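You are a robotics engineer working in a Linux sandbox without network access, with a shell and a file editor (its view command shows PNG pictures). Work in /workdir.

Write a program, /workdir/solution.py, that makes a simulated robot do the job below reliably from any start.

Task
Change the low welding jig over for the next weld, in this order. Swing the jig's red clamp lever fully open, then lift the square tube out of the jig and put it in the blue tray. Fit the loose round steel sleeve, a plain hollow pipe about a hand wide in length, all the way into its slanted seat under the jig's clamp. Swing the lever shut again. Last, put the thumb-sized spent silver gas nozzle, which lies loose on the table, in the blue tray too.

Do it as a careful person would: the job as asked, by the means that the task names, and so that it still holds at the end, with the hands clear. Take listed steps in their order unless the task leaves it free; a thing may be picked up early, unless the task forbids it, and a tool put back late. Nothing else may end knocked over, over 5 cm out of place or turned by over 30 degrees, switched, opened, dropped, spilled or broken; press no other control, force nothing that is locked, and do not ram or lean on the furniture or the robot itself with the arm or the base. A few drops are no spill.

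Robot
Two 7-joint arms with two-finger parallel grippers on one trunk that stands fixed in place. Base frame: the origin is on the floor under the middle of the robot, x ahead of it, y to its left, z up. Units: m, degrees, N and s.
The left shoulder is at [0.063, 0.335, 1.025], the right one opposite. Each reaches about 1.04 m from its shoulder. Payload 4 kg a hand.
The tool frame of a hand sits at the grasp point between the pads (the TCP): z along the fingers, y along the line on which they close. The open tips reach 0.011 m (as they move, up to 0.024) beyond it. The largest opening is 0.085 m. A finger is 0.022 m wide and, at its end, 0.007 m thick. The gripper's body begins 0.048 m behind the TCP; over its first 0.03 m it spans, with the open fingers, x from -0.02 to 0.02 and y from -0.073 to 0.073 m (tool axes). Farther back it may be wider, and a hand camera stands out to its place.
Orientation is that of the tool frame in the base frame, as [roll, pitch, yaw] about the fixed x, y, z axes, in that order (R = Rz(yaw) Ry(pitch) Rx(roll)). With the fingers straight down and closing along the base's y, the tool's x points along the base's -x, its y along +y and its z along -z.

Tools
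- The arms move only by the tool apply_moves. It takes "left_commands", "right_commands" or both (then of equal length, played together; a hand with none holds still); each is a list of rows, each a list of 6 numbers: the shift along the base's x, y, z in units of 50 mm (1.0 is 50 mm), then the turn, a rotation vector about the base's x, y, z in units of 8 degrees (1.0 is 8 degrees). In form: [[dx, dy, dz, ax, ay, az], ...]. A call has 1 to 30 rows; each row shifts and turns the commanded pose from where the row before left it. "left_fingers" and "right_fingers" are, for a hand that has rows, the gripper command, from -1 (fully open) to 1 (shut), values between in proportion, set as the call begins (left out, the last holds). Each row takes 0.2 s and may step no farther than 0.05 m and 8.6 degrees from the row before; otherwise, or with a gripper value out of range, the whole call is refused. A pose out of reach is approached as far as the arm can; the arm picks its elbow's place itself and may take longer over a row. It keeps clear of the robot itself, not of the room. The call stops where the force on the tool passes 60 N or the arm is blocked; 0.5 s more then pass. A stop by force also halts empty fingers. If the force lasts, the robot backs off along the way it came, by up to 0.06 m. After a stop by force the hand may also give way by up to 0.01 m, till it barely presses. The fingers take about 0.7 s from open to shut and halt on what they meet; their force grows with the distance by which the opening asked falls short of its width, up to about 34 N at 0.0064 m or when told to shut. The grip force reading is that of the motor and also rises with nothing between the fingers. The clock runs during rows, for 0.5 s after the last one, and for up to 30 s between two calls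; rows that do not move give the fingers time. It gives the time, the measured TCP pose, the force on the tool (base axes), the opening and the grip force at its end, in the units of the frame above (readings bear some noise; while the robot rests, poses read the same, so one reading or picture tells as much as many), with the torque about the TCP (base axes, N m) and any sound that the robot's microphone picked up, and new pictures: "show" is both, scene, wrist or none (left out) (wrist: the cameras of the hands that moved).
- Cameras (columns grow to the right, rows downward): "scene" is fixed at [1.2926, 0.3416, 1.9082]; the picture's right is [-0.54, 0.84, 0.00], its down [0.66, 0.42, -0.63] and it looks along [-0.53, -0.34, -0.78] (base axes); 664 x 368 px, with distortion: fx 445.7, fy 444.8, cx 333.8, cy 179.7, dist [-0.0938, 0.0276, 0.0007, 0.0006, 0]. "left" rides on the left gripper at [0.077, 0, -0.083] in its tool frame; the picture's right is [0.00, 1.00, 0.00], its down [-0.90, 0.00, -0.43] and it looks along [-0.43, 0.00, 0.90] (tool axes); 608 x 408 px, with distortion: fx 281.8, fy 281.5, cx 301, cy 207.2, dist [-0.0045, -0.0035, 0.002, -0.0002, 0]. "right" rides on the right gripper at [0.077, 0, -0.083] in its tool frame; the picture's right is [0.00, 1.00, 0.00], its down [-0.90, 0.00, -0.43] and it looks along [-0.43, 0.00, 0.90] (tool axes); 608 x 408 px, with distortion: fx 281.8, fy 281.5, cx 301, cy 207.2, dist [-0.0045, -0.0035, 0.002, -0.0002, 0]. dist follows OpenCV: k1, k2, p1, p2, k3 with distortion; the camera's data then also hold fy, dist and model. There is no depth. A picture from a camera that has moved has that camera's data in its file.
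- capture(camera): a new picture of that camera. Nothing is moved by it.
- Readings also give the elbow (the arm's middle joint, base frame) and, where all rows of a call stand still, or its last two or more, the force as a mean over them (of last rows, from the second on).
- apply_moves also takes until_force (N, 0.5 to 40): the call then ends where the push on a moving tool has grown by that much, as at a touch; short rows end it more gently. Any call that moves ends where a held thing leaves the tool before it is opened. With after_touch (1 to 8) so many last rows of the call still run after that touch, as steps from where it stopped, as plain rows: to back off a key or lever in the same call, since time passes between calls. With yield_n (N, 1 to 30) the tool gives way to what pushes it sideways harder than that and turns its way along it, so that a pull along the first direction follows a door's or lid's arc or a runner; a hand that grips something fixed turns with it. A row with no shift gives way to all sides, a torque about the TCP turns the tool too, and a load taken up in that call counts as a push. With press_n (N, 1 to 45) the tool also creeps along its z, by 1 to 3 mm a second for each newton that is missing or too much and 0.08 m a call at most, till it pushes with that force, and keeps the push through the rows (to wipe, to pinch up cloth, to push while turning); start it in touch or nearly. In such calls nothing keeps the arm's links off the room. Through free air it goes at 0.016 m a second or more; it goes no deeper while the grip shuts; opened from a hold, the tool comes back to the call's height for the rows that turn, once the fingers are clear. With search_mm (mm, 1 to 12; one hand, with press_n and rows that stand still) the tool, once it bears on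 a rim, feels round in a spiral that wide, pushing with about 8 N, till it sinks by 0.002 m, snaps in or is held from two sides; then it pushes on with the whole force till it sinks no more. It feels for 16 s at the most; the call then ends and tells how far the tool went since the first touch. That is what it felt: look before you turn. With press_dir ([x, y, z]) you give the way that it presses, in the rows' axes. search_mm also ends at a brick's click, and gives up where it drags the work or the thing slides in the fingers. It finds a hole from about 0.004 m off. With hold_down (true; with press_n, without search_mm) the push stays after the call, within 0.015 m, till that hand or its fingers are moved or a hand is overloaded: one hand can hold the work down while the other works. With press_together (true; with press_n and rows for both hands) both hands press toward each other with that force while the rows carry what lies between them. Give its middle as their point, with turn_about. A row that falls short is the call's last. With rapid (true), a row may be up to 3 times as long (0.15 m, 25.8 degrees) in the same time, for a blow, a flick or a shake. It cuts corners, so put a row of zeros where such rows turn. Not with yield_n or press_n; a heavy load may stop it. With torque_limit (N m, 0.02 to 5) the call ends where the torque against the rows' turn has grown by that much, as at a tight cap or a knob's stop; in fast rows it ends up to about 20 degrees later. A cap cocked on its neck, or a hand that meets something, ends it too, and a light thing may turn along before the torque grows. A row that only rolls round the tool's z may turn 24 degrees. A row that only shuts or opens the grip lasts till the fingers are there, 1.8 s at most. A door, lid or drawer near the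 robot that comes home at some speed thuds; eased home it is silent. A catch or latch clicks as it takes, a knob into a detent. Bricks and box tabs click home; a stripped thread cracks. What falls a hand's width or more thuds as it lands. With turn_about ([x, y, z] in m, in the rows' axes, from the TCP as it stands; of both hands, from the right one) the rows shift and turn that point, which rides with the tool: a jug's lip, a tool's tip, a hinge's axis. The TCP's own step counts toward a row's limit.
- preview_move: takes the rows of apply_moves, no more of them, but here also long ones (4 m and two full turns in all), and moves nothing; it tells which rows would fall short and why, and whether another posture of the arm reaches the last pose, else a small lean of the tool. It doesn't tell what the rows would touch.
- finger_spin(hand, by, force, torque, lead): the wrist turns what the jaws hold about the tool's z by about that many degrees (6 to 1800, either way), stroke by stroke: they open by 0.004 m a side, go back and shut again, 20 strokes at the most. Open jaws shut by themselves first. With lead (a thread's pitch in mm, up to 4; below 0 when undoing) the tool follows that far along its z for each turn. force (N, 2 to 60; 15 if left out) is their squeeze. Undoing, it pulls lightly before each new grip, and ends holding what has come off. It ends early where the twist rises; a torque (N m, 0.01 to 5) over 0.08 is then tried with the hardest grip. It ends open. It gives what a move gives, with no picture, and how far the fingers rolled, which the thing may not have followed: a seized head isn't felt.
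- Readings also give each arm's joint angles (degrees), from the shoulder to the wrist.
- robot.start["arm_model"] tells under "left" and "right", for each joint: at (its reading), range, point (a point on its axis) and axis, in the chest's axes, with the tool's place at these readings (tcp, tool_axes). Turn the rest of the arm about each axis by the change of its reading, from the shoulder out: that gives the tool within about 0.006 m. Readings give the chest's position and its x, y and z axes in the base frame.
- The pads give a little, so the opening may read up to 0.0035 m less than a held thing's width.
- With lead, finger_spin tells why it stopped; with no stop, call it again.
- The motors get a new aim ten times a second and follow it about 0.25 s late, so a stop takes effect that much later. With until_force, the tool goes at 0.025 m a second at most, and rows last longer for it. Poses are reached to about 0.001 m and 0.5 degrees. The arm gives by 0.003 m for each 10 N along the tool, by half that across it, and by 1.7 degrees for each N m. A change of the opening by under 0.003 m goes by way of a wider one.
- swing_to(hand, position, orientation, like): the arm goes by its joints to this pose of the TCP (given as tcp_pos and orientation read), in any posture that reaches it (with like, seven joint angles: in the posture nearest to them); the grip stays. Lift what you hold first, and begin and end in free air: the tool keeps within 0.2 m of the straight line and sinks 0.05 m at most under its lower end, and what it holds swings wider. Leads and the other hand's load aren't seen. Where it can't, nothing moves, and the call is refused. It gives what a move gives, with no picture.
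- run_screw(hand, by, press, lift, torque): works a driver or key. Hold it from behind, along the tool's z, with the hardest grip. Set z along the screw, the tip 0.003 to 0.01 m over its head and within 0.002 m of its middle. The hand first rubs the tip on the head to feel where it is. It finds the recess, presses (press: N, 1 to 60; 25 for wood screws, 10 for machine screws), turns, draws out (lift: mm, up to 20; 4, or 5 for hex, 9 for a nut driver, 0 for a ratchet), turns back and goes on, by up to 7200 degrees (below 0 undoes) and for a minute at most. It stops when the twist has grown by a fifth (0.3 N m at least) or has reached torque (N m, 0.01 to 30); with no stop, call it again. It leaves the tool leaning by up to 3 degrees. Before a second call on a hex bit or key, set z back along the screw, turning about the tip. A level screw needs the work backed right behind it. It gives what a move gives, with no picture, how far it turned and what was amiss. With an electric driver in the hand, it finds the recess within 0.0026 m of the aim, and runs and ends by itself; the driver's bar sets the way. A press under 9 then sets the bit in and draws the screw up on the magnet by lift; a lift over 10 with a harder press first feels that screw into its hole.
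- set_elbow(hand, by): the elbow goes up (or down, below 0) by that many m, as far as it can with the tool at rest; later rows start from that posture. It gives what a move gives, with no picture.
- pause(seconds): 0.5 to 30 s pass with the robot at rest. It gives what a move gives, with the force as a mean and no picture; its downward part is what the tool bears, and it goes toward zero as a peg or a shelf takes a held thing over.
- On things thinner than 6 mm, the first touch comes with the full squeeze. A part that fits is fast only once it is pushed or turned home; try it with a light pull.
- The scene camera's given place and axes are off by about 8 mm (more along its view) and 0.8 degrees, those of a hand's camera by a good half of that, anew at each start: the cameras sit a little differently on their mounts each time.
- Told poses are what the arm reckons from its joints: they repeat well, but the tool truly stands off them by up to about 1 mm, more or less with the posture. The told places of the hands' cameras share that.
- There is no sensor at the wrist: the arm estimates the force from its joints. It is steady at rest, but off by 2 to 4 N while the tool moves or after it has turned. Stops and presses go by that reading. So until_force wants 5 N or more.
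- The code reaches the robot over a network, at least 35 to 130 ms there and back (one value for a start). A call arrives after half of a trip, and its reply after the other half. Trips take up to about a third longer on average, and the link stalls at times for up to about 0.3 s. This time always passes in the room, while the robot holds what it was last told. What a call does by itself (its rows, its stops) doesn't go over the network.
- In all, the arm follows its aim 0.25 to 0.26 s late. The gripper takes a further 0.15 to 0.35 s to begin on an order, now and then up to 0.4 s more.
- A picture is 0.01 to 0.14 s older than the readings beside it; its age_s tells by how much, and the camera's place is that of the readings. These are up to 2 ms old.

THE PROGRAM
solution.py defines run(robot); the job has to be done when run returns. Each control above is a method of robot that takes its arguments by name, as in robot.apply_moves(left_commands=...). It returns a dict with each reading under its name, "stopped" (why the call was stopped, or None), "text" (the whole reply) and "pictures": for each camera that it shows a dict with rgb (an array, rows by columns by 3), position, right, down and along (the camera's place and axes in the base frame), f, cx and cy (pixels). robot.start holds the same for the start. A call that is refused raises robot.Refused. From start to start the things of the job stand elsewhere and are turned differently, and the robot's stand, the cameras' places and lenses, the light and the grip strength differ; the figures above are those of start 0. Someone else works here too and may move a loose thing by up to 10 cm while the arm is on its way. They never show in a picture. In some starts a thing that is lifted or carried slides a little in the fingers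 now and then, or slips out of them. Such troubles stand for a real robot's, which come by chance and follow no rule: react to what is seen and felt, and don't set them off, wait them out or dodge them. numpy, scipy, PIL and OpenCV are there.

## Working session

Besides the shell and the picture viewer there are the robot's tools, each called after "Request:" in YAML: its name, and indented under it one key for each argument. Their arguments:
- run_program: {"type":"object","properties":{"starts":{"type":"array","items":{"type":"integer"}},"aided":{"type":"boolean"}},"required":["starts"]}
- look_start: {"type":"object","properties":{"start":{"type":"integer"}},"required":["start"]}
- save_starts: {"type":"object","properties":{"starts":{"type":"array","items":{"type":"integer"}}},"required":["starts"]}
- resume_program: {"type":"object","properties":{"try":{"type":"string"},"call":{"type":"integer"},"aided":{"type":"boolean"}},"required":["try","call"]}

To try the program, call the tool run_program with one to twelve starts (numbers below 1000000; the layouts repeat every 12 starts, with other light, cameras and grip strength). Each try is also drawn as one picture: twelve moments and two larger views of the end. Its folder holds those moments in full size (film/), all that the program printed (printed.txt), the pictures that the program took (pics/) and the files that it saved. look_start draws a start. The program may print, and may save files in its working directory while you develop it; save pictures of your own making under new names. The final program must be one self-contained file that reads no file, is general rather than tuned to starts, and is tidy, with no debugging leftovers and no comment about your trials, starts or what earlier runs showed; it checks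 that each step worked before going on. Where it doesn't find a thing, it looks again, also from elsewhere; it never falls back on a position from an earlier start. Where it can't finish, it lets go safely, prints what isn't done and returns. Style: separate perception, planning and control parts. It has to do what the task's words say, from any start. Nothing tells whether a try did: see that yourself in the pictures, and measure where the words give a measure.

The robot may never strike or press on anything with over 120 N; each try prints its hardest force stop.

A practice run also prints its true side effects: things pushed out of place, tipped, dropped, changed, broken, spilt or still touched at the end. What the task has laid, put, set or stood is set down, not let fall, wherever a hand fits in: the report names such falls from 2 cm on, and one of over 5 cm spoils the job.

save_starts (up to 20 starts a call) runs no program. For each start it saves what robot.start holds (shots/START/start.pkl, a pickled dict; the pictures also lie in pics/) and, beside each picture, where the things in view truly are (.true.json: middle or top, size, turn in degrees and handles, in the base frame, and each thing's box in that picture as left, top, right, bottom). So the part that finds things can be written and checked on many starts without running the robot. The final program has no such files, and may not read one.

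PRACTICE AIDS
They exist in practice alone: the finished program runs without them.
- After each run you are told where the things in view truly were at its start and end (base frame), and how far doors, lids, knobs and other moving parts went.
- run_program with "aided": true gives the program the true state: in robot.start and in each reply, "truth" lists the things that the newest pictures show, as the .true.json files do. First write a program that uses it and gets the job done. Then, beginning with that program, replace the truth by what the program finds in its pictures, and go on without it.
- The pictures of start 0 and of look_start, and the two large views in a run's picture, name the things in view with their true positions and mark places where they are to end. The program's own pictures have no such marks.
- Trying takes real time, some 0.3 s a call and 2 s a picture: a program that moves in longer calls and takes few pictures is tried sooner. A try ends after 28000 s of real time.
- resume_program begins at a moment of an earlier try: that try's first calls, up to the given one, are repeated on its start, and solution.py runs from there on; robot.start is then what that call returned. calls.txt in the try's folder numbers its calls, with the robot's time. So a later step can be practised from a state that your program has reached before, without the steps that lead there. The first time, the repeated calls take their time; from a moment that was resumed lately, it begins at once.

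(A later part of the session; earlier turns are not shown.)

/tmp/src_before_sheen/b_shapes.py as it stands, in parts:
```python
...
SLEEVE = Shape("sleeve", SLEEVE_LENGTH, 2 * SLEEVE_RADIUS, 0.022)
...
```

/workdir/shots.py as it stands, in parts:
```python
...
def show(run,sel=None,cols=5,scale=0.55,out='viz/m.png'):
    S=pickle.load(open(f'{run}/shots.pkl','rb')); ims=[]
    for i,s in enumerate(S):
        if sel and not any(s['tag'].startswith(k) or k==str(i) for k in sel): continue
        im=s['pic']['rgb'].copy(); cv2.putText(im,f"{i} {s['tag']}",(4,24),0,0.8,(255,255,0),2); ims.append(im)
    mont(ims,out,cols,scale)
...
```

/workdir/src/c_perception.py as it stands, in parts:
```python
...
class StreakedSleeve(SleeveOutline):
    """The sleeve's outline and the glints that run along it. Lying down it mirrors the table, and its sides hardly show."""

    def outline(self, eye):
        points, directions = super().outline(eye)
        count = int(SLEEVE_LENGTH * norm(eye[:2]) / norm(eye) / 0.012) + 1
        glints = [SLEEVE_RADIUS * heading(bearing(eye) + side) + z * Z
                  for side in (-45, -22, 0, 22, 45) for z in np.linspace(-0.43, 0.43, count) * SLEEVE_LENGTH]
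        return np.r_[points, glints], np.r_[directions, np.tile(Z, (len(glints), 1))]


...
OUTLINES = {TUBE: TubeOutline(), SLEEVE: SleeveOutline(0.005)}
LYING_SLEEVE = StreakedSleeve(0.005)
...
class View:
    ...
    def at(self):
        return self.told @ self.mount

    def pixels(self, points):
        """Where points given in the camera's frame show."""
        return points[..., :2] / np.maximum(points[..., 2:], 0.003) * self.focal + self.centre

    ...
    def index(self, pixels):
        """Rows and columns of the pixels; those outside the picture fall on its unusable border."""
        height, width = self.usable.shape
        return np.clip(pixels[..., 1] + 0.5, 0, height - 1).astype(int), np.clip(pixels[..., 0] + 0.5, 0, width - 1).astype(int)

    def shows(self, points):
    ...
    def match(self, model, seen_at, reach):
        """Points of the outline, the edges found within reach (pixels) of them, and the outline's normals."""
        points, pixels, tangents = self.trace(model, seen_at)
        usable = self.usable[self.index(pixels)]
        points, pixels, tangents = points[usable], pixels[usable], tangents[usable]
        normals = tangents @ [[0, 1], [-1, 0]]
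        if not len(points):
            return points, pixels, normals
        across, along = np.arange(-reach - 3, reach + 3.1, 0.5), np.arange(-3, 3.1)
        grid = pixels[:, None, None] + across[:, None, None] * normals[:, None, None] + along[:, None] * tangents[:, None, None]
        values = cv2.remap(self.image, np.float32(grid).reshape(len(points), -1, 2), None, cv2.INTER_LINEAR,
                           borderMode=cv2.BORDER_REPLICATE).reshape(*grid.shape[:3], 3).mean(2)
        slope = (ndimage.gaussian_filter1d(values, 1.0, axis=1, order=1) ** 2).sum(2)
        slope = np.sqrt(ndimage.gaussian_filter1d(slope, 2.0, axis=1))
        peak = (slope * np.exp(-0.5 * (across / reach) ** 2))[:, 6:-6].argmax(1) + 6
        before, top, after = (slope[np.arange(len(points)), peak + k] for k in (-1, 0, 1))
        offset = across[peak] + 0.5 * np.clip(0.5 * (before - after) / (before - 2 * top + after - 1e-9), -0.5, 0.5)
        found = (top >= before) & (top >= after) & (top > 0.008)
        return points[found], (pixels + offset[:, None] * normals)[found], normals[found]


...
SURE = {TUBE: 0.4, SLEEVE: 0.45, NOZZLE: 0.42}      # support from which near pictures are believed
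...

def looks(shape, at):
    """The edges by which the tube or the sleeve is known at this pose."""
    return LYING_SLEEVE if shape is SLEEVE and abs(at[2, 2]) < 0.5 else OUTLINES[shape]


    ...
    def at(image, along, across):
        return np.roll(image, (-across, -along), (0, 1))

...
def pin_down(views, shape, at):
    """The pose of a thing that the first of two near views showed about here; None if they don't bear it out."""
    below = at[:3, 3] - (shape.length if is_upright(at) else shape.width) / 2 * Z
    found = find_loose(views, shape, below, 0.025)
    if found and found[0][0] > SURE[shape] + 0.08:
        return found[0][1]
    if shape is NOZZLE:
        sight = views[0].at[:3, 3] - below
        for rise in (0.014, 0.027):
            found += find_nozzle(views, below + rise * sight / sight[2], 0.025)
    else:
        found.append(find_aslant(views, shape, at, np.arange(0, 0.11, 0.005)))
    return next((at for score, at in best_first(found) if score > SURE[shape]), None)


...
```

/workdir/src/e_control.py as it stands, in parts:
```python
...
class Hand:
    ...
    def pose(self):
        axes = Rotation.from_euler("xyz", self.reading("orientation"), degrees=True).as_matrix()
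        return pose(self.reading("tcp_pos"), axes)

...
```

```bash
cd /workdir; cat src/e_control.py; cat mkfault.py build.sh; cat dev/debug.py
```

```text
# ======================================================================================
# Control
# ======================================================================================

class Dropped(Trouble):
    """What the hand held has left it."""

    def __init__(self, shape, place):
        super().__init__(f"the {shape.name} left the fingers")
        self.shape, self.place = shape, place


class Refusal(Trouble):
    """The robot would not take an order."""


class Rig:
    """The robot and its latest readings."""

    def __init__(self, robot):
        self.robot, self.readings = robot, robot.start

    def call(self, control, **arguments):
        try:
            reply = getattr(self.robot, control)(**arguments)
        except self.robot.Refused as refusal:
            raise Refusal(f"{control} was refused: {refusal}") from None
        if "left_tcp_pos" in reply:
            self.readings = reply
        return reply

    def picture(self, camera):
        return self.call("capture", camera=camera)["pictures"][camera]


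class Hand:
    """Moves one arm and its gripper."""

    def __init__(self, rig, name):
        self.rig, self.name = rig, name
        self.arm = Arm(rig.robot.start, name)
        self.parked = False     # out of the other hand's way
        self.at_work = False    # near the work, so that it must draw back before it swings
        self.shut = False
        self.holding = None     # the shape that it carries
        self.trail = []         # the poses through which that was carried

    def reading(self, what):
        return np.array(self.rig.readings[f"{self.name}_{what}"], float)

    @property
    def pose(self):
        axes = Rotation.from_euler("xyz", self.reading("orientation"), degrees=True).as_matrix()
        return pose(self.reading("tcp_pos"), axes)

    @property
    def posture(self):
        return np.radians(self.reading("joint angles"))

    @property
    def width(self):
        return float(self.reading("gripper_width"))

    def _call(self, control, **arguments):
        stopped = self.rig.call(control, **arguments)["stopped"]
        if self.holding and self.width < 0.6 * self.holding.width:
            lost, self.holding = self.holding, None
            raise Dropped(lost, self.pose[:3, 3])
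        return stopped

    def _play(self, rows, **settings):
        for k in range(0, len(rows), 30):
            stopped = self._call("apply_moves", **{f"{self.name}_commands": rows[k:k + 30]}, **settings)
            if stopped:
                return stopped
        return None

    def _rows(self, goals, step, degrees):
        rows, at = [], self.pose
        for goal in goals:
            shift, spin = difference(at, goal)
            count = int(max(norm(shift) / step, np.degrees(norm(spin)) / degrees)) + 1
            rows += [(np.r_[shift / 0.05, np.degrees(spin) / 8] / count).tolist()] * count
            at = goal
        return rows

    def move(self, *goals, step=0.02):
        """Go through the goals in straight lines."""
        stopped = self._play(self._rows(goals, step, 4.0))
        if stopped:
            self._call("pause", seconds=0.5)
            raise Trouble(f"the {self.name} hand was {stopped}")
        if distance(self.pose, goals[-1]) > 0.015:
            raise Trouble(f"the {self.name} hand fell short of its goal")

    def settle(self, goal):
        """Take out what is left of the error after a move."""
        for _ in range(3):
            shift, spin = difference(self.pose, goal)
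            if norm(shift) < 0.0005 and norm(spin) < 0.005:
                break
            self.move(goal, step=0.003)

    def feel(self, goal, force=6.0, step=0.002):
        """Go toward the goal till the tool touches something; tells whether it did."""
        return bool(self._play(self._rows([goal], step, 2.0), until_force=force))

    def swing(self, postures, piece=60.0):
        """Go by the joints through these postures, in pieces short enough to keep to the way planned."""
        self.parked = False
        for goal in postures:
            start = self.posture
            pieces = int(np.abs(goal - start)[:6].max() / np.radians(piece)) + 1
            for share in np.arange(1, pieces + 1) / pieces:
                q = start + share * (goal - start)
                T = self.arm.tool_at(q)
                try:
                    stopped = self._call("swing_to", hand=self.name, position=T[:3, 3].tolist(),
                                         orientation=roll_pitch_yaw(T), like=np.degrees(q).tolist())
                except Refusal:
                    if piece < 20:
                        raise
                    self.swing([q], piece / 4)
                    continue
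                if stopped:
                    raise Trouble(f"the {self.name} arm was {stopped}")

    def fingers(self, opening):
        """Set the fingers; at 0 they grip as hard as they can."""
        self.shut, self.holding = opening == 0, None
        self._play([[0.0] * 6] * 2, **{f"{self.name}_fingers": float(np.clip(1 - 2 * opening / FULL_OPENING, -1, 1))})

    def reach(self, goal):
        """Bring the open fingers round a thing."""
        self.at_work = True
        if self.feel(goal, force=15.0, step=0.005):
            raise Trouble(f"the {self.name} hand met something on its way")
        self.settle(goal)

    def grip(self, width, shape=None):
        """Shut the fingers on something of this width; shape tells what it is, if it is to be carried."""
        self.fingers(0)
        if abs(self.width - width) > 0.005:
            raise Trouble(f"the {self.name} fingers shut to {self.width:.3f} m instead of {width:.3f} m")
        self.holding, self.trail = shape, []

    def carry(self, goal, step=0.02):
        self.trail.append(self.pose)
        self.move(goal, step=step)

    def set_down(self, goal):
        """Lower what the hand holds till it rests, which should be at the goal, and let go."""
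        self.move(moved(goal, 0.025 * Z), step=0.012)
        for _ in range(3):
            touched = self.feel(moved(goal, -0.015 * Z), force=5.0)
            if not touched:
                raise Trouble(f"there is nothing under the {self.holding.name}")
            if self.pose[2, 3] < goal[2, 3] + 0.004:
                break
        self.fingers(self.width + 0.02)

    def leave(self, goal):
        self.move(goal, step=0.012)
        self.at_work = False

    def get_clear(self):
        """After a trouble: put back what is carried, let go, and draw back from the work."""
        if self.holding and self.trail:
            with suppress(Trouble):
                for at in self.trail[:0:-1]:
                    self.move(at, step=0.012)
                self.set_down(self.trail[0])
        if self.holding:
            self.feel(moved(self.pose, -0.3 * Z), force=8.0, step=0.005)
        if self.shut:
            self.fingers(self.width + 0.02)
        if self.at_work:
            self.feel(backed(self.pose, 0.09), force=20.0, step=0.005)
            self.at_work = False
import pickle,sys,subprocess
def make(table):
    F={}
    for n,f in table.items():
        s=pickle.load(open(f'shots/{n}/start.pkl','rb'))
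        F[tuple(round(float(x),4) for x in list(s['left_tcp_pos'])+list(s['right_tcp_pos']))]=f
    assert len(F)==len(table)
    open('dev/faults.py','w').write(open('dev/faults_body.py').read()+f'FAULTS={F!r}\n')
    subprocess.run(['./build.sh','dev/debug.py','dev/faults.py'])
if __name__=='__main__': make(eval(sys.argv[1]))
#!/bin/sh
cd /workdir; cat src/[a-z]_*.py "$@" > solution.py; python -m py_compile solution.py && python -m pyflakes solution.py 2>/dev/null; wc -l solution.py


# ---- dev only
import builtins, pickle, sys, time, traceback
_shots=[]; _truth={}
def _log(*a):
    with open('log.txt','a') as f: builtins.print(*a,file=f)
def print(*a):
    builtins.print(*a); _log('PRINT',*a)
    if sys.exc_info()[0] and not issubclass(sys.exc_info()[0],Trouble): builtins.print(traceback.format_exc())
def _stack():
    f=sys._getframe(2); out=[]
    while f:
        n=f.f_code.co_name
        if n=='attempt' or n=='run': break
        if not n.startswith(('_','<')) and n not in('picture','view','call'): out.append(n)
        f=f.f_back
    return '/'.join(out[::-1])
_call0=Rig.call
def _call(self,control,**k):
    try: r=_call0(self,control,**k)
    except Refusal as e: _log('REFUSED',_stack(),e); raise
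    for t in r.get('truth') or []:
        old=_truth.get(t['name'])
        if t['name'] in('round sleeve','spent gas nozzle','square tube','tube tray') and (not old or norm(np.subtract(old['centre'],t['centre']))>0.003): _log('   truth',t['name'],t['centre'],t['yaw'],t.get('tilt'))
        _truth[t['name']]=t
    if control=='capture':
        c=k['camera']; R=self.readings
        _shots.append(dict(tag=_stack(),camera=c,pic=r['pictures'][c],truth=r.get('truth'),width=R.get(c+'_gripper_width')))
        _log('shot',len(_shots)-1,c,_stack())
    else:
        n=k.get('hand') or ('left' if 'left_commands' in k else 'right' if 'right_commands' in k else 'left')
        _log(_stack(),n[0],'t',r['t'],r[n+'_tcp_pos'],r[n+'_orientation'],'F',r[n+'_contact_force'],'w',r[n+'_gripper_width'],'q',np.round(r[n+'_joint angles']).astype(int).tolist(),(r['stopped'] or '')[:110],[l[:120] for l in r['text'].split('\n') if not l.startswith(('left','right','chest','t:','stopped','truth'))] or '')
    return r
Rig.call=_call
def _fmt(v):
    if isinstance(v,np.ndarray) and v.shape==(4,4): return f"[{np.round(v[:3,3],4).tolist()} z{np.round(v[:3,2],3).tolist()} yaw{bearing(v[:3,0]):.1f}]"
    if isinstance(v,(list,tuple)): return '('+', '.join(_fmt(x) for x in v[:4])+')'
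    if isinstance(v,dict): return str({k:_fmt(x) for k,x in v.items()})
    if isinstance(v,(float,np.floating)): return f"{v:.3f}"
    if isinstance(v,Option): return f"opt{v.cost:.2f}"
    if isinstance(v,np.ndarray): return str(np.round(v,2).tolist())
    return str(v)
def _watch(name,show=_fmt):
    f=globals()[name]
    def _w(*a,**k):
        t=time.process_time(); v=f(*a,**k); _log('  =',name,show(v),f'{time.process_time()-t:.1f}s'); return v
    globals()[name]=_w
for _n in 'find_jig survey_jig lever_angle find_tray find_loose pin_down is_still_at sleeve_at_seat sleeve_in_hand find_aslant'.split(): _watch(_n)
_watch('rank',lambda v:f"{len(v)} {_fmt(v[0][:2]) if v else ''}")
_watch('joint_way',lambda v:v and len(v))
_run=run
def run(robot):
    try: _run(robot)
    finally: pickle.dump(_shots,open('shots.pkl','wb'))
```

```bash
cd /workdir; cat src/f_job.py
```

```text
# ======================================================================================
# The job
# ======================================================================================

class NoWay(Trouble):
    """No plan keeps the arm within its range and clear of everything."""


class Missing(Trouble):
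    """A thing was sought everywhere in vain."""


class Workplace:
    """What is known of the things round the robot."""

    def __init__(self):
        self.jig = self.tray = None
        self.lever = 0.0
        self.things = {}    # the poses of the loose things that are known
        self.hints = {}     # the places near which the others may be

    @property
    def table(self):
        return self.jig[2, 3]

    def lose(self, shape, near):
        self.things.pop(shape, None)
        self.hints[shape] = near

    def shift_tray(self, tray):
        """Note the tray's new pose, with what lies in it; returns the motion from the old one."""
        if tray[:3, 0] @ self.tray[:3, 0] < 0:
            tray = tray @ turn(Z, 180)
        motion = tray @ inverse(self.tray)
        self.things.update({shape: motion @ at for shape, at in self.things.items() if self.in_tray(shape, at)})
        self.tray = tray
        return motion

    def solids(self, without=None):
        """The jig, the tray, the bench and the loose things, less the lever or one thing."""
        blocks = jig_blocks(self.jig) + bench_blocks(self.jig)
        blocks += [] if self.tray is None else tray_blocks(self.tray)
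        blocks += [] if without == "lever" else lever_blocks(self.jig, self.lever)
        return blocks + [shape.block(at) for shape, at in self.things.items() if shape is not without]

    def obstacles(self, without=None):
        """The solids, and the room in which things that are not yet found may stand."""
        if self.jig is None:
            return [block(np.eye(4), 0.48, 2, -2, 2, 0, 1.4), block(np.eye(4), 0, 2, -2, 2, 0, 0.95)]
        unseen = block(self.jig, TABLE_LOW[0], TABLE_HIGH[0], TABLE_LOW[1], TABLE_HIGH[1], 0, SLEEVE_LENGTH)
        return self.solids(without) + ([] if SLEEVE in self.things else [unseen])

    def spots(self, near=None):
        """Places on the table to search round: first the one named, then those nearest to it."""
        spots = list(apply(self.jig, TABLE_SPOTS))
        if near is None:
            return spots
        return [np.r_[near[:2], self.table]] + sorted(spots, key=lambda spot: norm(spot - near))

    def could_lie(self, shape, at, among=None):
        """Whether this pose is over the table and not inside something else."""
        place = apply(inverse(self.jig), at[:3, 3])[:2]
        core = np.linspace(*shape.ends(at), 11)[1:-1]
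        return ((TABLE_LOW < place) & (place < TABLE_HIGH)).all() and gap_to(
            among or self.solids(shape), core[None], 0.0)[0] > 0.2 * shape.width

    def candidates(self, views, shape, middle, half):
        """Poses that are worth a closer look, those on the free table first."""
        found = [at for score, at in find_loose(views, shape, middle, half)
                 if score > LIKELY[shape] and self.could_lie(shape, at, bench_blocks(self.jig))]
        return sorted(found, key=lambda at: not self.could_lie(shape, at))

    def in_tray(self, shape, at):
        ends = apply(inverse(self.tray), shape.ends(at))
        return (np.abs(ends[:, :2]) < TRAY_SIZE[:2] / 2 + 0.008).all() and ends[:, 2].max() < shape.width / 2 + 0.015

    def is_seated(self, at):
        off = inverse(self.jig @ SLEEVE_IN_JIG) @ at
        return (np.abs(off[:3, 3]) < (0.005, 0.004, 0.0045)).all() and abs(off[2, 2]) > np.cos(np.radians(4))


class Crew:
    """The two hands: takes them through free air, to their work or to where they can see."""

    LOOKOUTS = ((0.42, 35), (0.27, 15), (0.5, 55))    # how far aside, and how far turned inward

    def __init__(self, robot, place):
        self.rig, self.place = Rig(robot), place
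        self.hands = self.left, self.right = Hand(self.rig, "left"), Hand(self.rig, "right")
        self.mounts = {}

    def other(self, hand):
        return self.right if hand is self.left else self.left

    def go(self, hand, plan, without=None):
        """Take the hand to the beginning of the best option that plan gives, and return that option."""
        other = self.other(hand)
        blocks = self.place.obstacles(without) + trunk_blocks() + other.arm.blocks(other.posture)
        for _, option, posture in rank(hand.arm, hand.posture, plan(blocks))[:8]:
            way = joint_way(hand.arm, hand.posture, posture, option.legs[0])
            if way:
                if abs(hand.width - option.legs[0].opening) > 0.003:
                    hand.fingers(option.legs[0].opening)
                with suppress(Refusal):
                    hand.swing(way)
                    return option
        raise NoWay(f"the {hand.name} hand found no clear way")

    def park(self, hand, lookout=LOOKOUTS[0]):
        self.go(hand, partial(lookout_options, 1 if hand is self.left else -1, *lookout))
        hand.parked = True

    def begin(self, plan, without=None, hands=None):
        """The first hand that can follow the plan and its option, with that hand at its beginning."""
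        for hand in hands or sorted(self.hands, key=lambda hand: hand.parked):
            if not self.other(hand).parked:
                self.park(self.other(hand))
            with suppress(NoWay):
                return hand, self.go(hand, plan, without)
        raise NoWay("no hand found a clear way")

    def view(self, hand):
        return View(self.rig.picture(hand.name), hand.name, self.mounts, hand.width)

    def look(self, target, azimuth, elevation, way, roll=0, hands=None):
        hand, _ = self.begin(partial(view_options, target, azimuth, elevation, way, roll), hands=hands)
        return self.view(hand)

    def look_out(self, target, aside, elevation, way):
        """Look at the target from the robot's side, or so many degrees aside from that."""
        return self.look(target, bearing(target - self.left.arm.shoulder) + aside, elevation, way)

    def look_at_jig(self, point, azimuth, *wish, hands=None):
        """Look at a point of the jig's frame from a side that is given in that frame."""
        jig = self.place.jig
        return self.look(apply(jig, point), bearing(jig[:3, 0]) + azimuth, *wish, hands=hands)

    def get_clear(self):
        for hand in self.hands:
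            with suppress(Trouble):
                hand.get_clear()


class Scout:
    """Finds things, by looking from as many places as it takes."""

    JIG_VIEWS = {"left": ((0, 70, 0.36), (-10, 30, 0.33), (-60, 45, 0.33), (-15, 55, 0.36, 90)),
                 "right": ((10, 70, 0.36), (5, 30, 0.33))}

    def __init__(self, crew):
        self.crew, self.place = crew, crew.place
        self.lookouts = cycle(crew.LOOKOUTS)

    def survey(self):
        """Find the jig, the cameras' misplacements, the tube, the tray and the sleeve."""
        crew, place = self.crew, self.place
        far = self.overview()
        jig = find_jig(far)
        if jig is None:
            raise Trouble("the jig is not to be seen")
        place.jig = jig
        near = [crew.look_at_jig((0, 0.12, 0.1), *wish, hands=[hand])
                for hand in crew.hands[::-1] for wish in self.JIG_VIEWS[hand.name]]
        place.jig, mounts = survey_jig(near, jig)
        crew.mounts.update(mounts)
        if support(near, LOADED_JIG_OUTLINE, place.jig)[0] < 0.32:
            raise Trouble("the near pictures don't bear out where the jig stands")
        tube = place.jig @ TUBE_IN_JIG
        place.lose(TUBE, tube[:3, 3])
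        if support(near, OUTLINES[TUBE], tube)[0] > LIKELY[TUBE]:
            place.things[TUBE] = tube
        place.tray = find_tray(far[:2], place.table)
        if place.tray is None:
            place.tray = self.seek_tray()
        standing = find_resting(far[:2], SLEEVE, True, apply(place.jig, (-0.2, 0.15, 0)), 0.45)
        place.hints[SLEEVE] = next((at[:3, 3] for _, at in best_first(standing) if place.could_lie(SLEEVE, at)), None)
        self.locate(SLEEVE)

    def overview(self):
        """Pictures of both hands from the next lookouts, and one of the fixed camera."""
        crew, lookout = self.crew, next(self.lookouts)
        if self.place.jig is None:
            for hand in crew.hands:
                hand.move(moved(hand.pose, min(0, 0.33 - hand.pose[0, 3]) * X))
        for hand in sorted(crew.hands[::-1], key=lambda hand: hand.parked):
            crew.park(hand, lookout)
        crew.mounts.clear()
        for hand in crew.hands:
            crew.mounts[hand.name] = rough_mount(crew.view(hand))
        return [crew.view(hand) for hand in crew.hands] + [View(crew.rig.picture("scene"), "scene", crew.mounts)]

    def seek_tray(self, near=None):
        for spot in self.place.spots(near):
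            with suppress(NoWay):
                tray = find_tray([self.crew.look_out(spot, 0, 75, 0.45)], self.place.table)
                if tray is not None:
                    return tray
        raise Missing("the blue tray was not found")

    def locate(self, shape):
        """The pose of a loose thing, which is sought unless it is known."""
        if shape not in self.place.things:
            self.place.things[shape] = self.seek(shape, self.place.hints.get(shape))
        return self.place.things[shape]

    def seek(self, shape, near):
        crew, place = self.crew, self.place
        if shape is SLEEVE and near is not None and norm(near - apply(place.jig, SLEEVE_IN_JIG[:3, 3])) < 0.12:
            views = [crew.look_at_jig(SLEEVE_IN_JIG[:3, 3], *wish) for wish in ((-35, 45, 0.24), (-10, 25, 0.24))]
            at = sleeve_at_seat(views, place.jig)
            if at is not None:
                return at
        for (aside, elevation), spot in product(((0, 78), (25, 62)), place.spots(near)):
            with suppress(NoWay):
                first = crew.look_out(spot, aside, elevation, 0.38)
                for guess in place.candidates([first], shape, spot, 0.2)[:2]:
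                    at = pin_down([first, crew.look_out(guess[:3, 3], aside - 25, 50, 0.3)], shape, guess)
                    if at is not None and place.could_lie(shape, at):
                        return at
        raise Missing(f"the {shape.name} was not found")

    def lever_angle(self, hand):
        angle = lever_angle(self.crew.view(hand), self.place.jig)
        for azimuth in (-10, -35):
            if angle is None:
                angle = lever_angle(self.crew.look_at_jig(LEVER_PIVOT, azimuth, 20, 0.28), self.place.jig)
        if angle is None:
            raise Trouble("the lever is not to be seen")
        return angle


class Job:
    """The steps. Each one checks its outcome, and may be tried again after a trouble."""

    ATTEMPTS = 5
    LEVER_TOLERANCE = 8.0

    def __init__(self, robot):
        self.place = Workplace()
        self.crew = Crew(robot, self.place)
        self.scout = Scout(self.crew)
        self.doubted = pose()    # where a picture last failed to show a thing

    def steps(self):
        return [("find the jig, the tray and the sleeve", self.scout.survey),
                ("swing the lever open", partial(self.swing_lever, LEVER_SWING)),
                ("put the square tube in the tray", self.stow_tube),
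                ("fit the sleeve into its seat", self.fit_sleeve),
                ("swing the lever shut", partial(self.swing_lever, 0.0)),
                ("put the gas nozzle in the tray", self.stow_nozzle)]

    def attempt(self, name, step):
        """Try a step till it works; tells whether it did."""
        for _ in range(self.ATTEMPTS):
            try:
                step()
                return True
            except Exception as trouble:    # whatever it was, the hands must come clear
                print(f"Trouble with '{name}': {trouble}")
                if isinstance(trouble, Dropped):
                    self.place.lose(trouble.shape, trouble.place)
                self.crew.get_clear()
                if isinstance(trouble, Missing):
                    break
        return False

    def withdraw(self):
        for hand in self.crew.hands:
            if not hand.parked:
                with suppress(Trouble):
                    self.crew.park(hand)

    def swing_lever(self, end):
        crew, place = self.crew, self.place
        hand, option = crew.begin(partial(lever_options, place.jig, place.lever, end), "lever", crew.hands[::-1])
        _, grip, *arc, away = (leg.goal for leg in option.legs)
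        angle = lever_angle(crew.view(hand), place.jig)
        if angle is not None and abs(angle - place.lever) > self.LEVER_TOLERANCE:
            place.lever = np.clip(angle, 0, LEVER_SWING)
            raise Trouble(f"the lever stands at {angle:.0f} degrees")
        hand.reach(grip)
        hand.grip(LEVER_GRIP)
        hand.move(*moved(np.array(arc), difference(grip, hand.pose)[0]))    # the hand centres itself on the handle
        place.lever = end
        hand.fingers(LEVER_OPENING)
        hand.leave(away)
        angle = self.scout.lever_angle(hand)
        if abs(angle - end) > self.LEVER_TOLERANCE:
            place.lever = np.clip(angle, 0, LEVER_SWING)
            raise Trouble(f"the lever stays at {angle:.0f} degrees")
        crew.park(hand)

    def make_sure(self, hand, shape, at):
        """Check that a thing hasn't been moved. A search that has found it here again outweighs one picture."""
        if distance(at, self.doubted) > 0.005 and not is_still_at(self.crew.view(hand), shape, at):
            self.doubted = at
            raise Trouble(f"the {shape.name} doesn't show where it was")

    def pick(self, shape, plan):
        """Take a thing and carry it through the first legs of its plan; returns the hand and its option."""
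        at = self.place.things[shape]
        try:
            hand, option = self.crew.begin(partial(plan, at), shape)
        finally:
            self.place.lose(shape, at[:3, 3])
        _, grip, lifted, aside = (leg.goal for leg in option.legs[:4])
        self.make_sure(hand, shape, at)
        hand.reach(grip)
        if is_upright(at):
            self.make_sure(hand, shape, at)
        hand.grip(shape.width - 0.001, shape)
        hand.carry(lifted, step=0.008)
        hand.carry(aside)
        return hand, option

    def stow(self, shape, plan):
        """Put a thing in the tray."""
        crew, place = self.crew, self.place
        if place.in_tray(shape, self.scout.locate(shape)):
            return
        hand, option = self.pick(shape, partial(plan, place.tray))
        over, _, away = (leg.goal for leg in option.legs[4:])
        hand.carry(over)
        target = option.place
        tray = find_tray([crew.view(each) for each in crew.hands], place.table)
        if tray is not None and distance(tray, place.tray) > 0.012:
            over, away, target = place.shift_tray(tray) @ np.array([over, away, target])
            hand.carry(over)
        hand.set_down(moved(over, -CARRY_HEIGHT * Z))
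        place.things[shape] = target
        hand.leave(away)
        view = crew.look_out(place.tray[:3, 3], 0, 80, 0.42)
        place.lose(shape, target[:3, 3])
        play = (TRAY_SIZE[0] - shape.length) / 2 - 0.005
        for at in place.candidates([view], shape, target[:3, 3] - shape.width / 2 * Z, play):
            if place.in_tray(shape, at) and place.could_lie(shape, at):
                place.things[shape] = at
                return
        raise Trouble(f"the {shape.name} doesn't show in the tray")

    def stow_tube(self):
        self.stow(TUBE, partial(tube_options, self.place.jig))

    def stow_nozzle(self):
        self.stow(NOZZLE, nozzle_options)

    def fit_sleeve(self):
        place = self.place
        if place.is_seated(self.scout.locate(SLEEVE)):
            return
        hand, option = self.pick(SLEEVE, partial(sleeve_options, place.jig))
        self.insert(hand, option)
        place.things[SLEEVE] = seated = place.jig @ SLEEVE_IN_JIG
        hand.leave(backed(hand.pose, 0.08))
        views = [self.crew.view(hand), self.crew.look_at_jig(SLEEVE_IN_JIG[:3, 3], -10, 25, 0.24)]
        at = sleeve_at_seat(views, place.jig)
        if at is None or not place.is_seated(at):
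            place.lose(SLEEVE, seated[:3, 3])
            raise Trouble("the sleeve doesn't show all the way in its seat")

    def insert(self, hand, option):
        """Lower the sleeve between the seat's cheeks to its floor, bring it to the ledge and let go."""
        across, downhill, axis = (self.place.jig @ SEAT)[:3, :3].T
        front = option.legs[4]

        def measured(held):
            return sleeve_in_hand(self.crew.view(hand), held)

        def aim(held, height, aside):
            return moved(seating_pose(option.place, held), height * axis + aside * across - 0.006 * downhill)

        held = measured(front.load[1])
        hand.carry(front.goal)
        held = measured(held)
        hand.carry(aim(held, 0.055, SEAT_AIMS[0]))
        for aside in SEAT_AIMS:
            held = measured(held)
            hand.carry(aim(held, 0.036, aside), step=0.01)
            hand.settle(aim(held, 0.036, aside))
            touched = hand.feel(aim(held, -0.008, aside))
            if touched and (hand.pose - aim(held, 0, aside))[:3, 3] @ axis < 0.0055:
                hand.feel(moved(hand.pose, 0.0007 * axis + 0.013 * downhill), step=0.001)
                hand.fingers(SEAT_OPENING)
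                return
            hand.move(aim(held, 0.055, aside), step=0.01)
        raise Trouble("the sleeve would not go down into its seat")


def run(robot):
    job = Job(robot)
    steps = job.steps()
    while steps and job.attempt(*steps[0]):
        steps.pop(0)
    job.withdraw()
    print("Not done: " + "; ".join(name for name, _ in steps) if steps else "The jig is changed over.")
```

```bash
cd /workdir; cat ly.py | head -60; echo ------; cat ly3.py; echo -----; cat dev/faults_body.py; ls runs | tr '\n' ' '
```

```text
from pdev import *
import re
def mounts_of(run):
    l=[l for l in open(run+'/log.txt') if '= survey_jig' in l][0]
    v=[float(x) for x in re.findall(r'-?\d+\.\d+',l)]
    jig=pose(v[:3])@turn(Z,v[6]); M={}
    for name,w in zip(re.findall(r"'(left|right)'",l),(v[7:14],v[14:21])):
        M[name]=frame(w[:3],np.array(w[3:6]),heading(w[6]))
    return jig,M
if __name__=='__main__':
    ims=[]
    for run,ks,near in (('runs/009_start1',(22,23,24,25,26,27,31,32),(0.4456,0.1219)),('runs/009_start2',(25,26,27,31,37,39),(0.74,-0.065))):
        S=shots(run); jig,M=mounts_of(run)
        for k in ks:
            v=view(S[k],M); f=best_first(find_resting([v],SLEEVE,False,np.r_[near,jig[2,3]],0.06)); f=[x for x in f if norm(x[1][:2,3]-near)<0.06] or f
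            s,at=f[0]; print(run,k,round(s,2),np.round(at[:3,3],3),round(bearing(at[:3,2])),[round(support([v],SleeveOutline(0.003,rims=a,rest=not a),at)[0],2) for a in(True,False)],round(norm(v.at[:3,3]-at[:3,3]),2))
            ims.append(np.hstack([draw(v,[(Lines([(0*Z,0.001*Z)],0.0005),at)],3,150),draw(v,[(OUTLINES[SLEEVE],at)],3,150)]))
    mont(ims,'viz/m.png',3,1)
------
from ly import *
import sys
g2=src('a','b','c','d','e','f'); globals().update({k:v for k,v in g2.items() if not k.startswith('__')})
def world(run):
    jig,M=mounts_of(run)
    l=[l for l in open(run+'/log.txt') if '= find_tray' in l][0]; v=[float(x) for x in re.findall(r'-?\d+\.\d+',l)]
    W=Workplace(); W.jig=jig; W.tray=pose(v[:3])@turn(Z,v[6]); W.lever=55
    l=[l for l in open(run+'/log.txt') if '= find_loose' in l][2]; v=[float(x) for x in re.findall(r'-?\d+\.\d+',l)]
    W.things[TUBE]=frame(v[1:4],np.array(v[4:7]),Z)
    return W,M
if __name__=='__main__':
  run=sys.argv[1]; true=eval(sys.argv[2]); S=shots(run); W,M=world(run)
  L=open(run+'/log.txt').read().split('FAULT')[1].split('\n'); groups=[]
  for i,l in enumerate(L):
    if l.startswith('shot') and 'fit_sleeve/locate/seek/look_out' in l:
        k=int(l.split()[1]); nxt=[x for x in L[i+1:i+5] if x.startswith('  =')]
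        if any('pin_down' in x for x in nxt[:3]): groups[-1].append(k)
        else: groups.append([k])
  for gk in groups:
    V=[View(S[k]['pic'],S[k]['camera'],M,S[k]['width']) for k in gk]
    mid=on_plane(V[0],V[0].centre[None],W.jig[:3,3],Z)[0]
    f=[(s,at) for s,at in find_loose(V[:1],SLEEVE,mid,0.2) if W.could_lie(SLEEVE,at,bench_blocks(W.jig))]
    print(gk,'first:',[(round(s,2),'T' if norm(at[:2,3]-true)<0.02 else 'f' if W.could_lie(SLEEVE,at) else 'x') for s,at in f[:5]])
    for v in V[1:]:
        c=on_plane(v,v.centre[None],W.jig[:3,3]+0.0185*Z,Z)[0]; c[2]=W.table
        r=find_loose([V[0],v],SLEEVE,c,0.025)
        if not r: continue
        a=find_aslant([V[0],v],SLEEVE,r[0][1],np.arange(0,0.11,0.005))
        print('     pin',[(round(s,2),'T' if norm(at[:2,3]-true)<0.02 else 'f' if W.could_lie(SLEEVE,at) else 'x') for s,at in (r[0],a)],flush=True)
-----


# ---- dev only: made-up faults, to exercise the recovery code
_fault=[None]
def _let_fall(hand):
    _log('FAULT let fall',hand.holding.name)
    n=hand.name
    hand.rig.call('apply_moves',**{n+'_commands':[[0.0]*6]*2,n+'_fingers':-1.0})
    hand.rig.call('apply_moves',**{n+'_commands':[[0.0]*6]*2,n+'_fingers':1.0})
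_carry0=Hand.carry
def _carry(self,goal,step=0.02):
    f=_fault[0]
    if f and f[0]=='drop' and self.holding and self.holding.name.endswith(f[1]) and len(self.trail)==f[2]:
        _fault[0]=None
        a=self.pose; sh,sp=difference(a,goal)
        _carry0(self,stepped(a,sh*f[3],sp*f[3]),step); _let_fall(self); self._call('pause',seconds=0.5)
    _carry0(self,goal,step)
Hand.carry=_carry
_pick0=Job.pick
def _pick(self,shape,plan):
    f=_fault[0]
    if f and f[0]=='off' and shape.name.endswith(f[1]):
        _fault[0]=None; _log('FAULT off',f)
        self.place.things[shape]=moved(self.place.things[shape],np.array(f[2]))
        if f[3]: self.doubted=self.place.things[shape]
    return _pick0(self,shape,plan)
Job.pick=_pick
_stow0=Job.stow
def _stow(self,shape,plan):
    f=_fault[0]
    if f and f[0]=='tray' and shape.name.endswith(f[1]):
        _fault[0]=None; _log('FAULT tray',f); self.place.shift_tray(moved(self.place.tray,np.array(f[2])))
    return _stow0(self,shape,plan)
Job.stow=_stow
_insert0=Job.insert
def _insert(self,hand,option):
    f=_fault[0]
    if f and f[0]=='insert':
        _fault[0]=None; _log('FAULT insert')
        hand.carry(option.legs[4].goal); hand.carry(option.legs[5].goal)
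        raise Trouble('made-up: would not go down')
    return _insert0(self,hand,option)
Job.insert=_insert
_run1=run
def run(robot):
    key=tuple(round(float(x),4) for x in list(robot.start['left_tcp_pos'])+list(robot.start['right_tcp_pos']))
    _fault[0]=FAULTS.get(key); builtins.print('fault:',_fault[0])
    _run1(robot)
002_start1 003_start4 004_start0 005_start1 005_start2 005_start3 005_start5 005_start6 005_start7 006_start10 006_start11 006_start12 006_start13 006_start14 006_start15 006_start16 006_start6 006_start8 006_start9 007_start0 007_start8 008_start21 008_start22 008_start23 008_start24 008_start25 008_start26 008_start27 008_start28 008_start29 008_start30 008_start31 008_start32 009_start0 009_start1 009_start10 009_start11 009_start2 009_start3 009_start4 009_start5 009_start6 009_start7 009_start8 009_start9 010_start1008 010_start137010 010_start15004 010_start2017 010_start248011 010_start26009 010_start3026 010_start359012 010_start4035 010_start470013 010_start681022 010_start992015 
```

```bash
cd /workdir; python - <<'E'
import re
p='src/c_perception.py'; s=open(p).read()
s=s.replace('''    """The sleeve's outline and the glints that run along it. Lying down it mirrors the table, and its sides hardly show."""
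''','''    """The sleeve's outline and the glints along it. Lying down it mirrors the table, so its sides hardly show."""
''')
s=s.replace('''def looks(shape, at):
    """The edges by which the tube or the sleeve is known at this pose."""
    return LYING_SLEEVE if shape is SLEEVE and abs(at[2, 2]) < 0.5 else OUTLINES[shape]
''','''def is_lying_sleeve(shape, at):
    return shape is SLEEVE and abs(at[2, 2]) < 0.5


def looks(shape, at):
    """The edges by which the tube or the sleeve is known at this pose."""
    return LYING_SLEEVE if is_lying_sleeve(shape, at) else OUTLINES[shape]


def is_sure(shape, score, at):
    """Whether two near pictures that give a pose this support are to be believed."""
    return score > (0.37 if is_lying_sleeve(shape, at) else SURE[shape])
''')
s=s.replace('''    if found and found[0][0] > SURE[shape] + 0.08:
''','''    if found and is_sure(shape, found[0][0] - 0.08, found[0][1]):
''')
s=s.replace("if score > SURE[shape]), None)","if is_sure(shape, score, at)), None)")
open(p,'w').write(s)
E
grep -n "SURE" src/*.py; awk 'length>120{print FILENAME": "FNR": "length}' src/*.py
python mkfault.py "{1:('drop','sleeve',2,0.3),2:('drop','sleeve',1,0.9),3:('drop','sleeve',1,0.2),5:('drop','sleeve',2,0.1),6:('off','nozzle',(0.03,0.02,0),True),7:('drop','nozzle',2,0.4)}"; grep -h "^fault" runs/009_*/printed.txt
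```

```text
src/c_perception.py:457:SURE = {TUBE: 0.4, SLEEVE: 0.45, NOZZLE: 0.42}      # support from which near pictures are believed
src/c_perception.py:476:    return score > (0.37 if is_lying_sleeve(shape, at) else SURE[shape])
src/c_perception.py: 195: 128
src/c_perception.py: 253: 128
1984 solution.py
fault: ('drop', 'sleeve', 1, 1.0)
fault: ('drop', 'sleeve', 2, 0.6)
fault: ('insert',)
fault: ('off', 'sleeve', (0.015, -0.02, 0), False)
fault: ('drop', 'sleeve', 3, 1.0)
fault: ('drop', 'tube', 0, 1.0)
fault: ('drop', 'tube', 2, 0.3)
fault: ('drop', 'nozzle', 1, 1.0)
fault: ('drop', 'nozzle', 2, 0.4)
fault: ('off', 'sleeve', (0.05, 0.06, 0), False)
fault: ('off', 'nozzle', (-0.05, 0.06, 0), True)
fault: ('tray', 'tube', (0.03, 0.07, 0))
```

```bash
cd /workdir; python - <<'E'
p='src/c_perception.py'; s=open(p).read()
old='''        return np.clip(pixels[..., 1] + 0.5, 0, height - 1).astype(int), np.clip(pixels[..., 0] + 0.5, 0, width - 1).astype(int)
'''
new='''        columns, rows = np.moveaxis(pixels + 0.5, -1, 0)
        return np.clip(rows, 0, height - 1).astype(int), np.clip(columns, 0, width - 1).astype(int)
'''
assert old in s; s=s.replace(old,new)
old='''        grid = pixels[:, None, None] + across[:, None, None] * normals[:, None, None] + along[:, None] * tangents[:, None, None]
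'''
new='''        grid = pixels[:, None, None] + across[:, None, None] * normals[:, None, None]
        grid = grid + along[:, None] * tangents[:, None, None]
'''
assert old in s; s=s.replace(old,new)
open(p,'w').write(s)
E
awk 'length>120{print FILENAME": "FNR": "length}' src/*.py
python mkfault.py "{1:('drop','sleeve',2,0.3),2:('drop','sleeve',1,0.9),3:('drop','sleeve',1,0.2),5:('drop','sleeve',2,0.1),6:('off','nozzle',(0.03,0.02,0),True),7:('drop','nozzle',2,0.4)}"
```

```text
1986 solution.py
```

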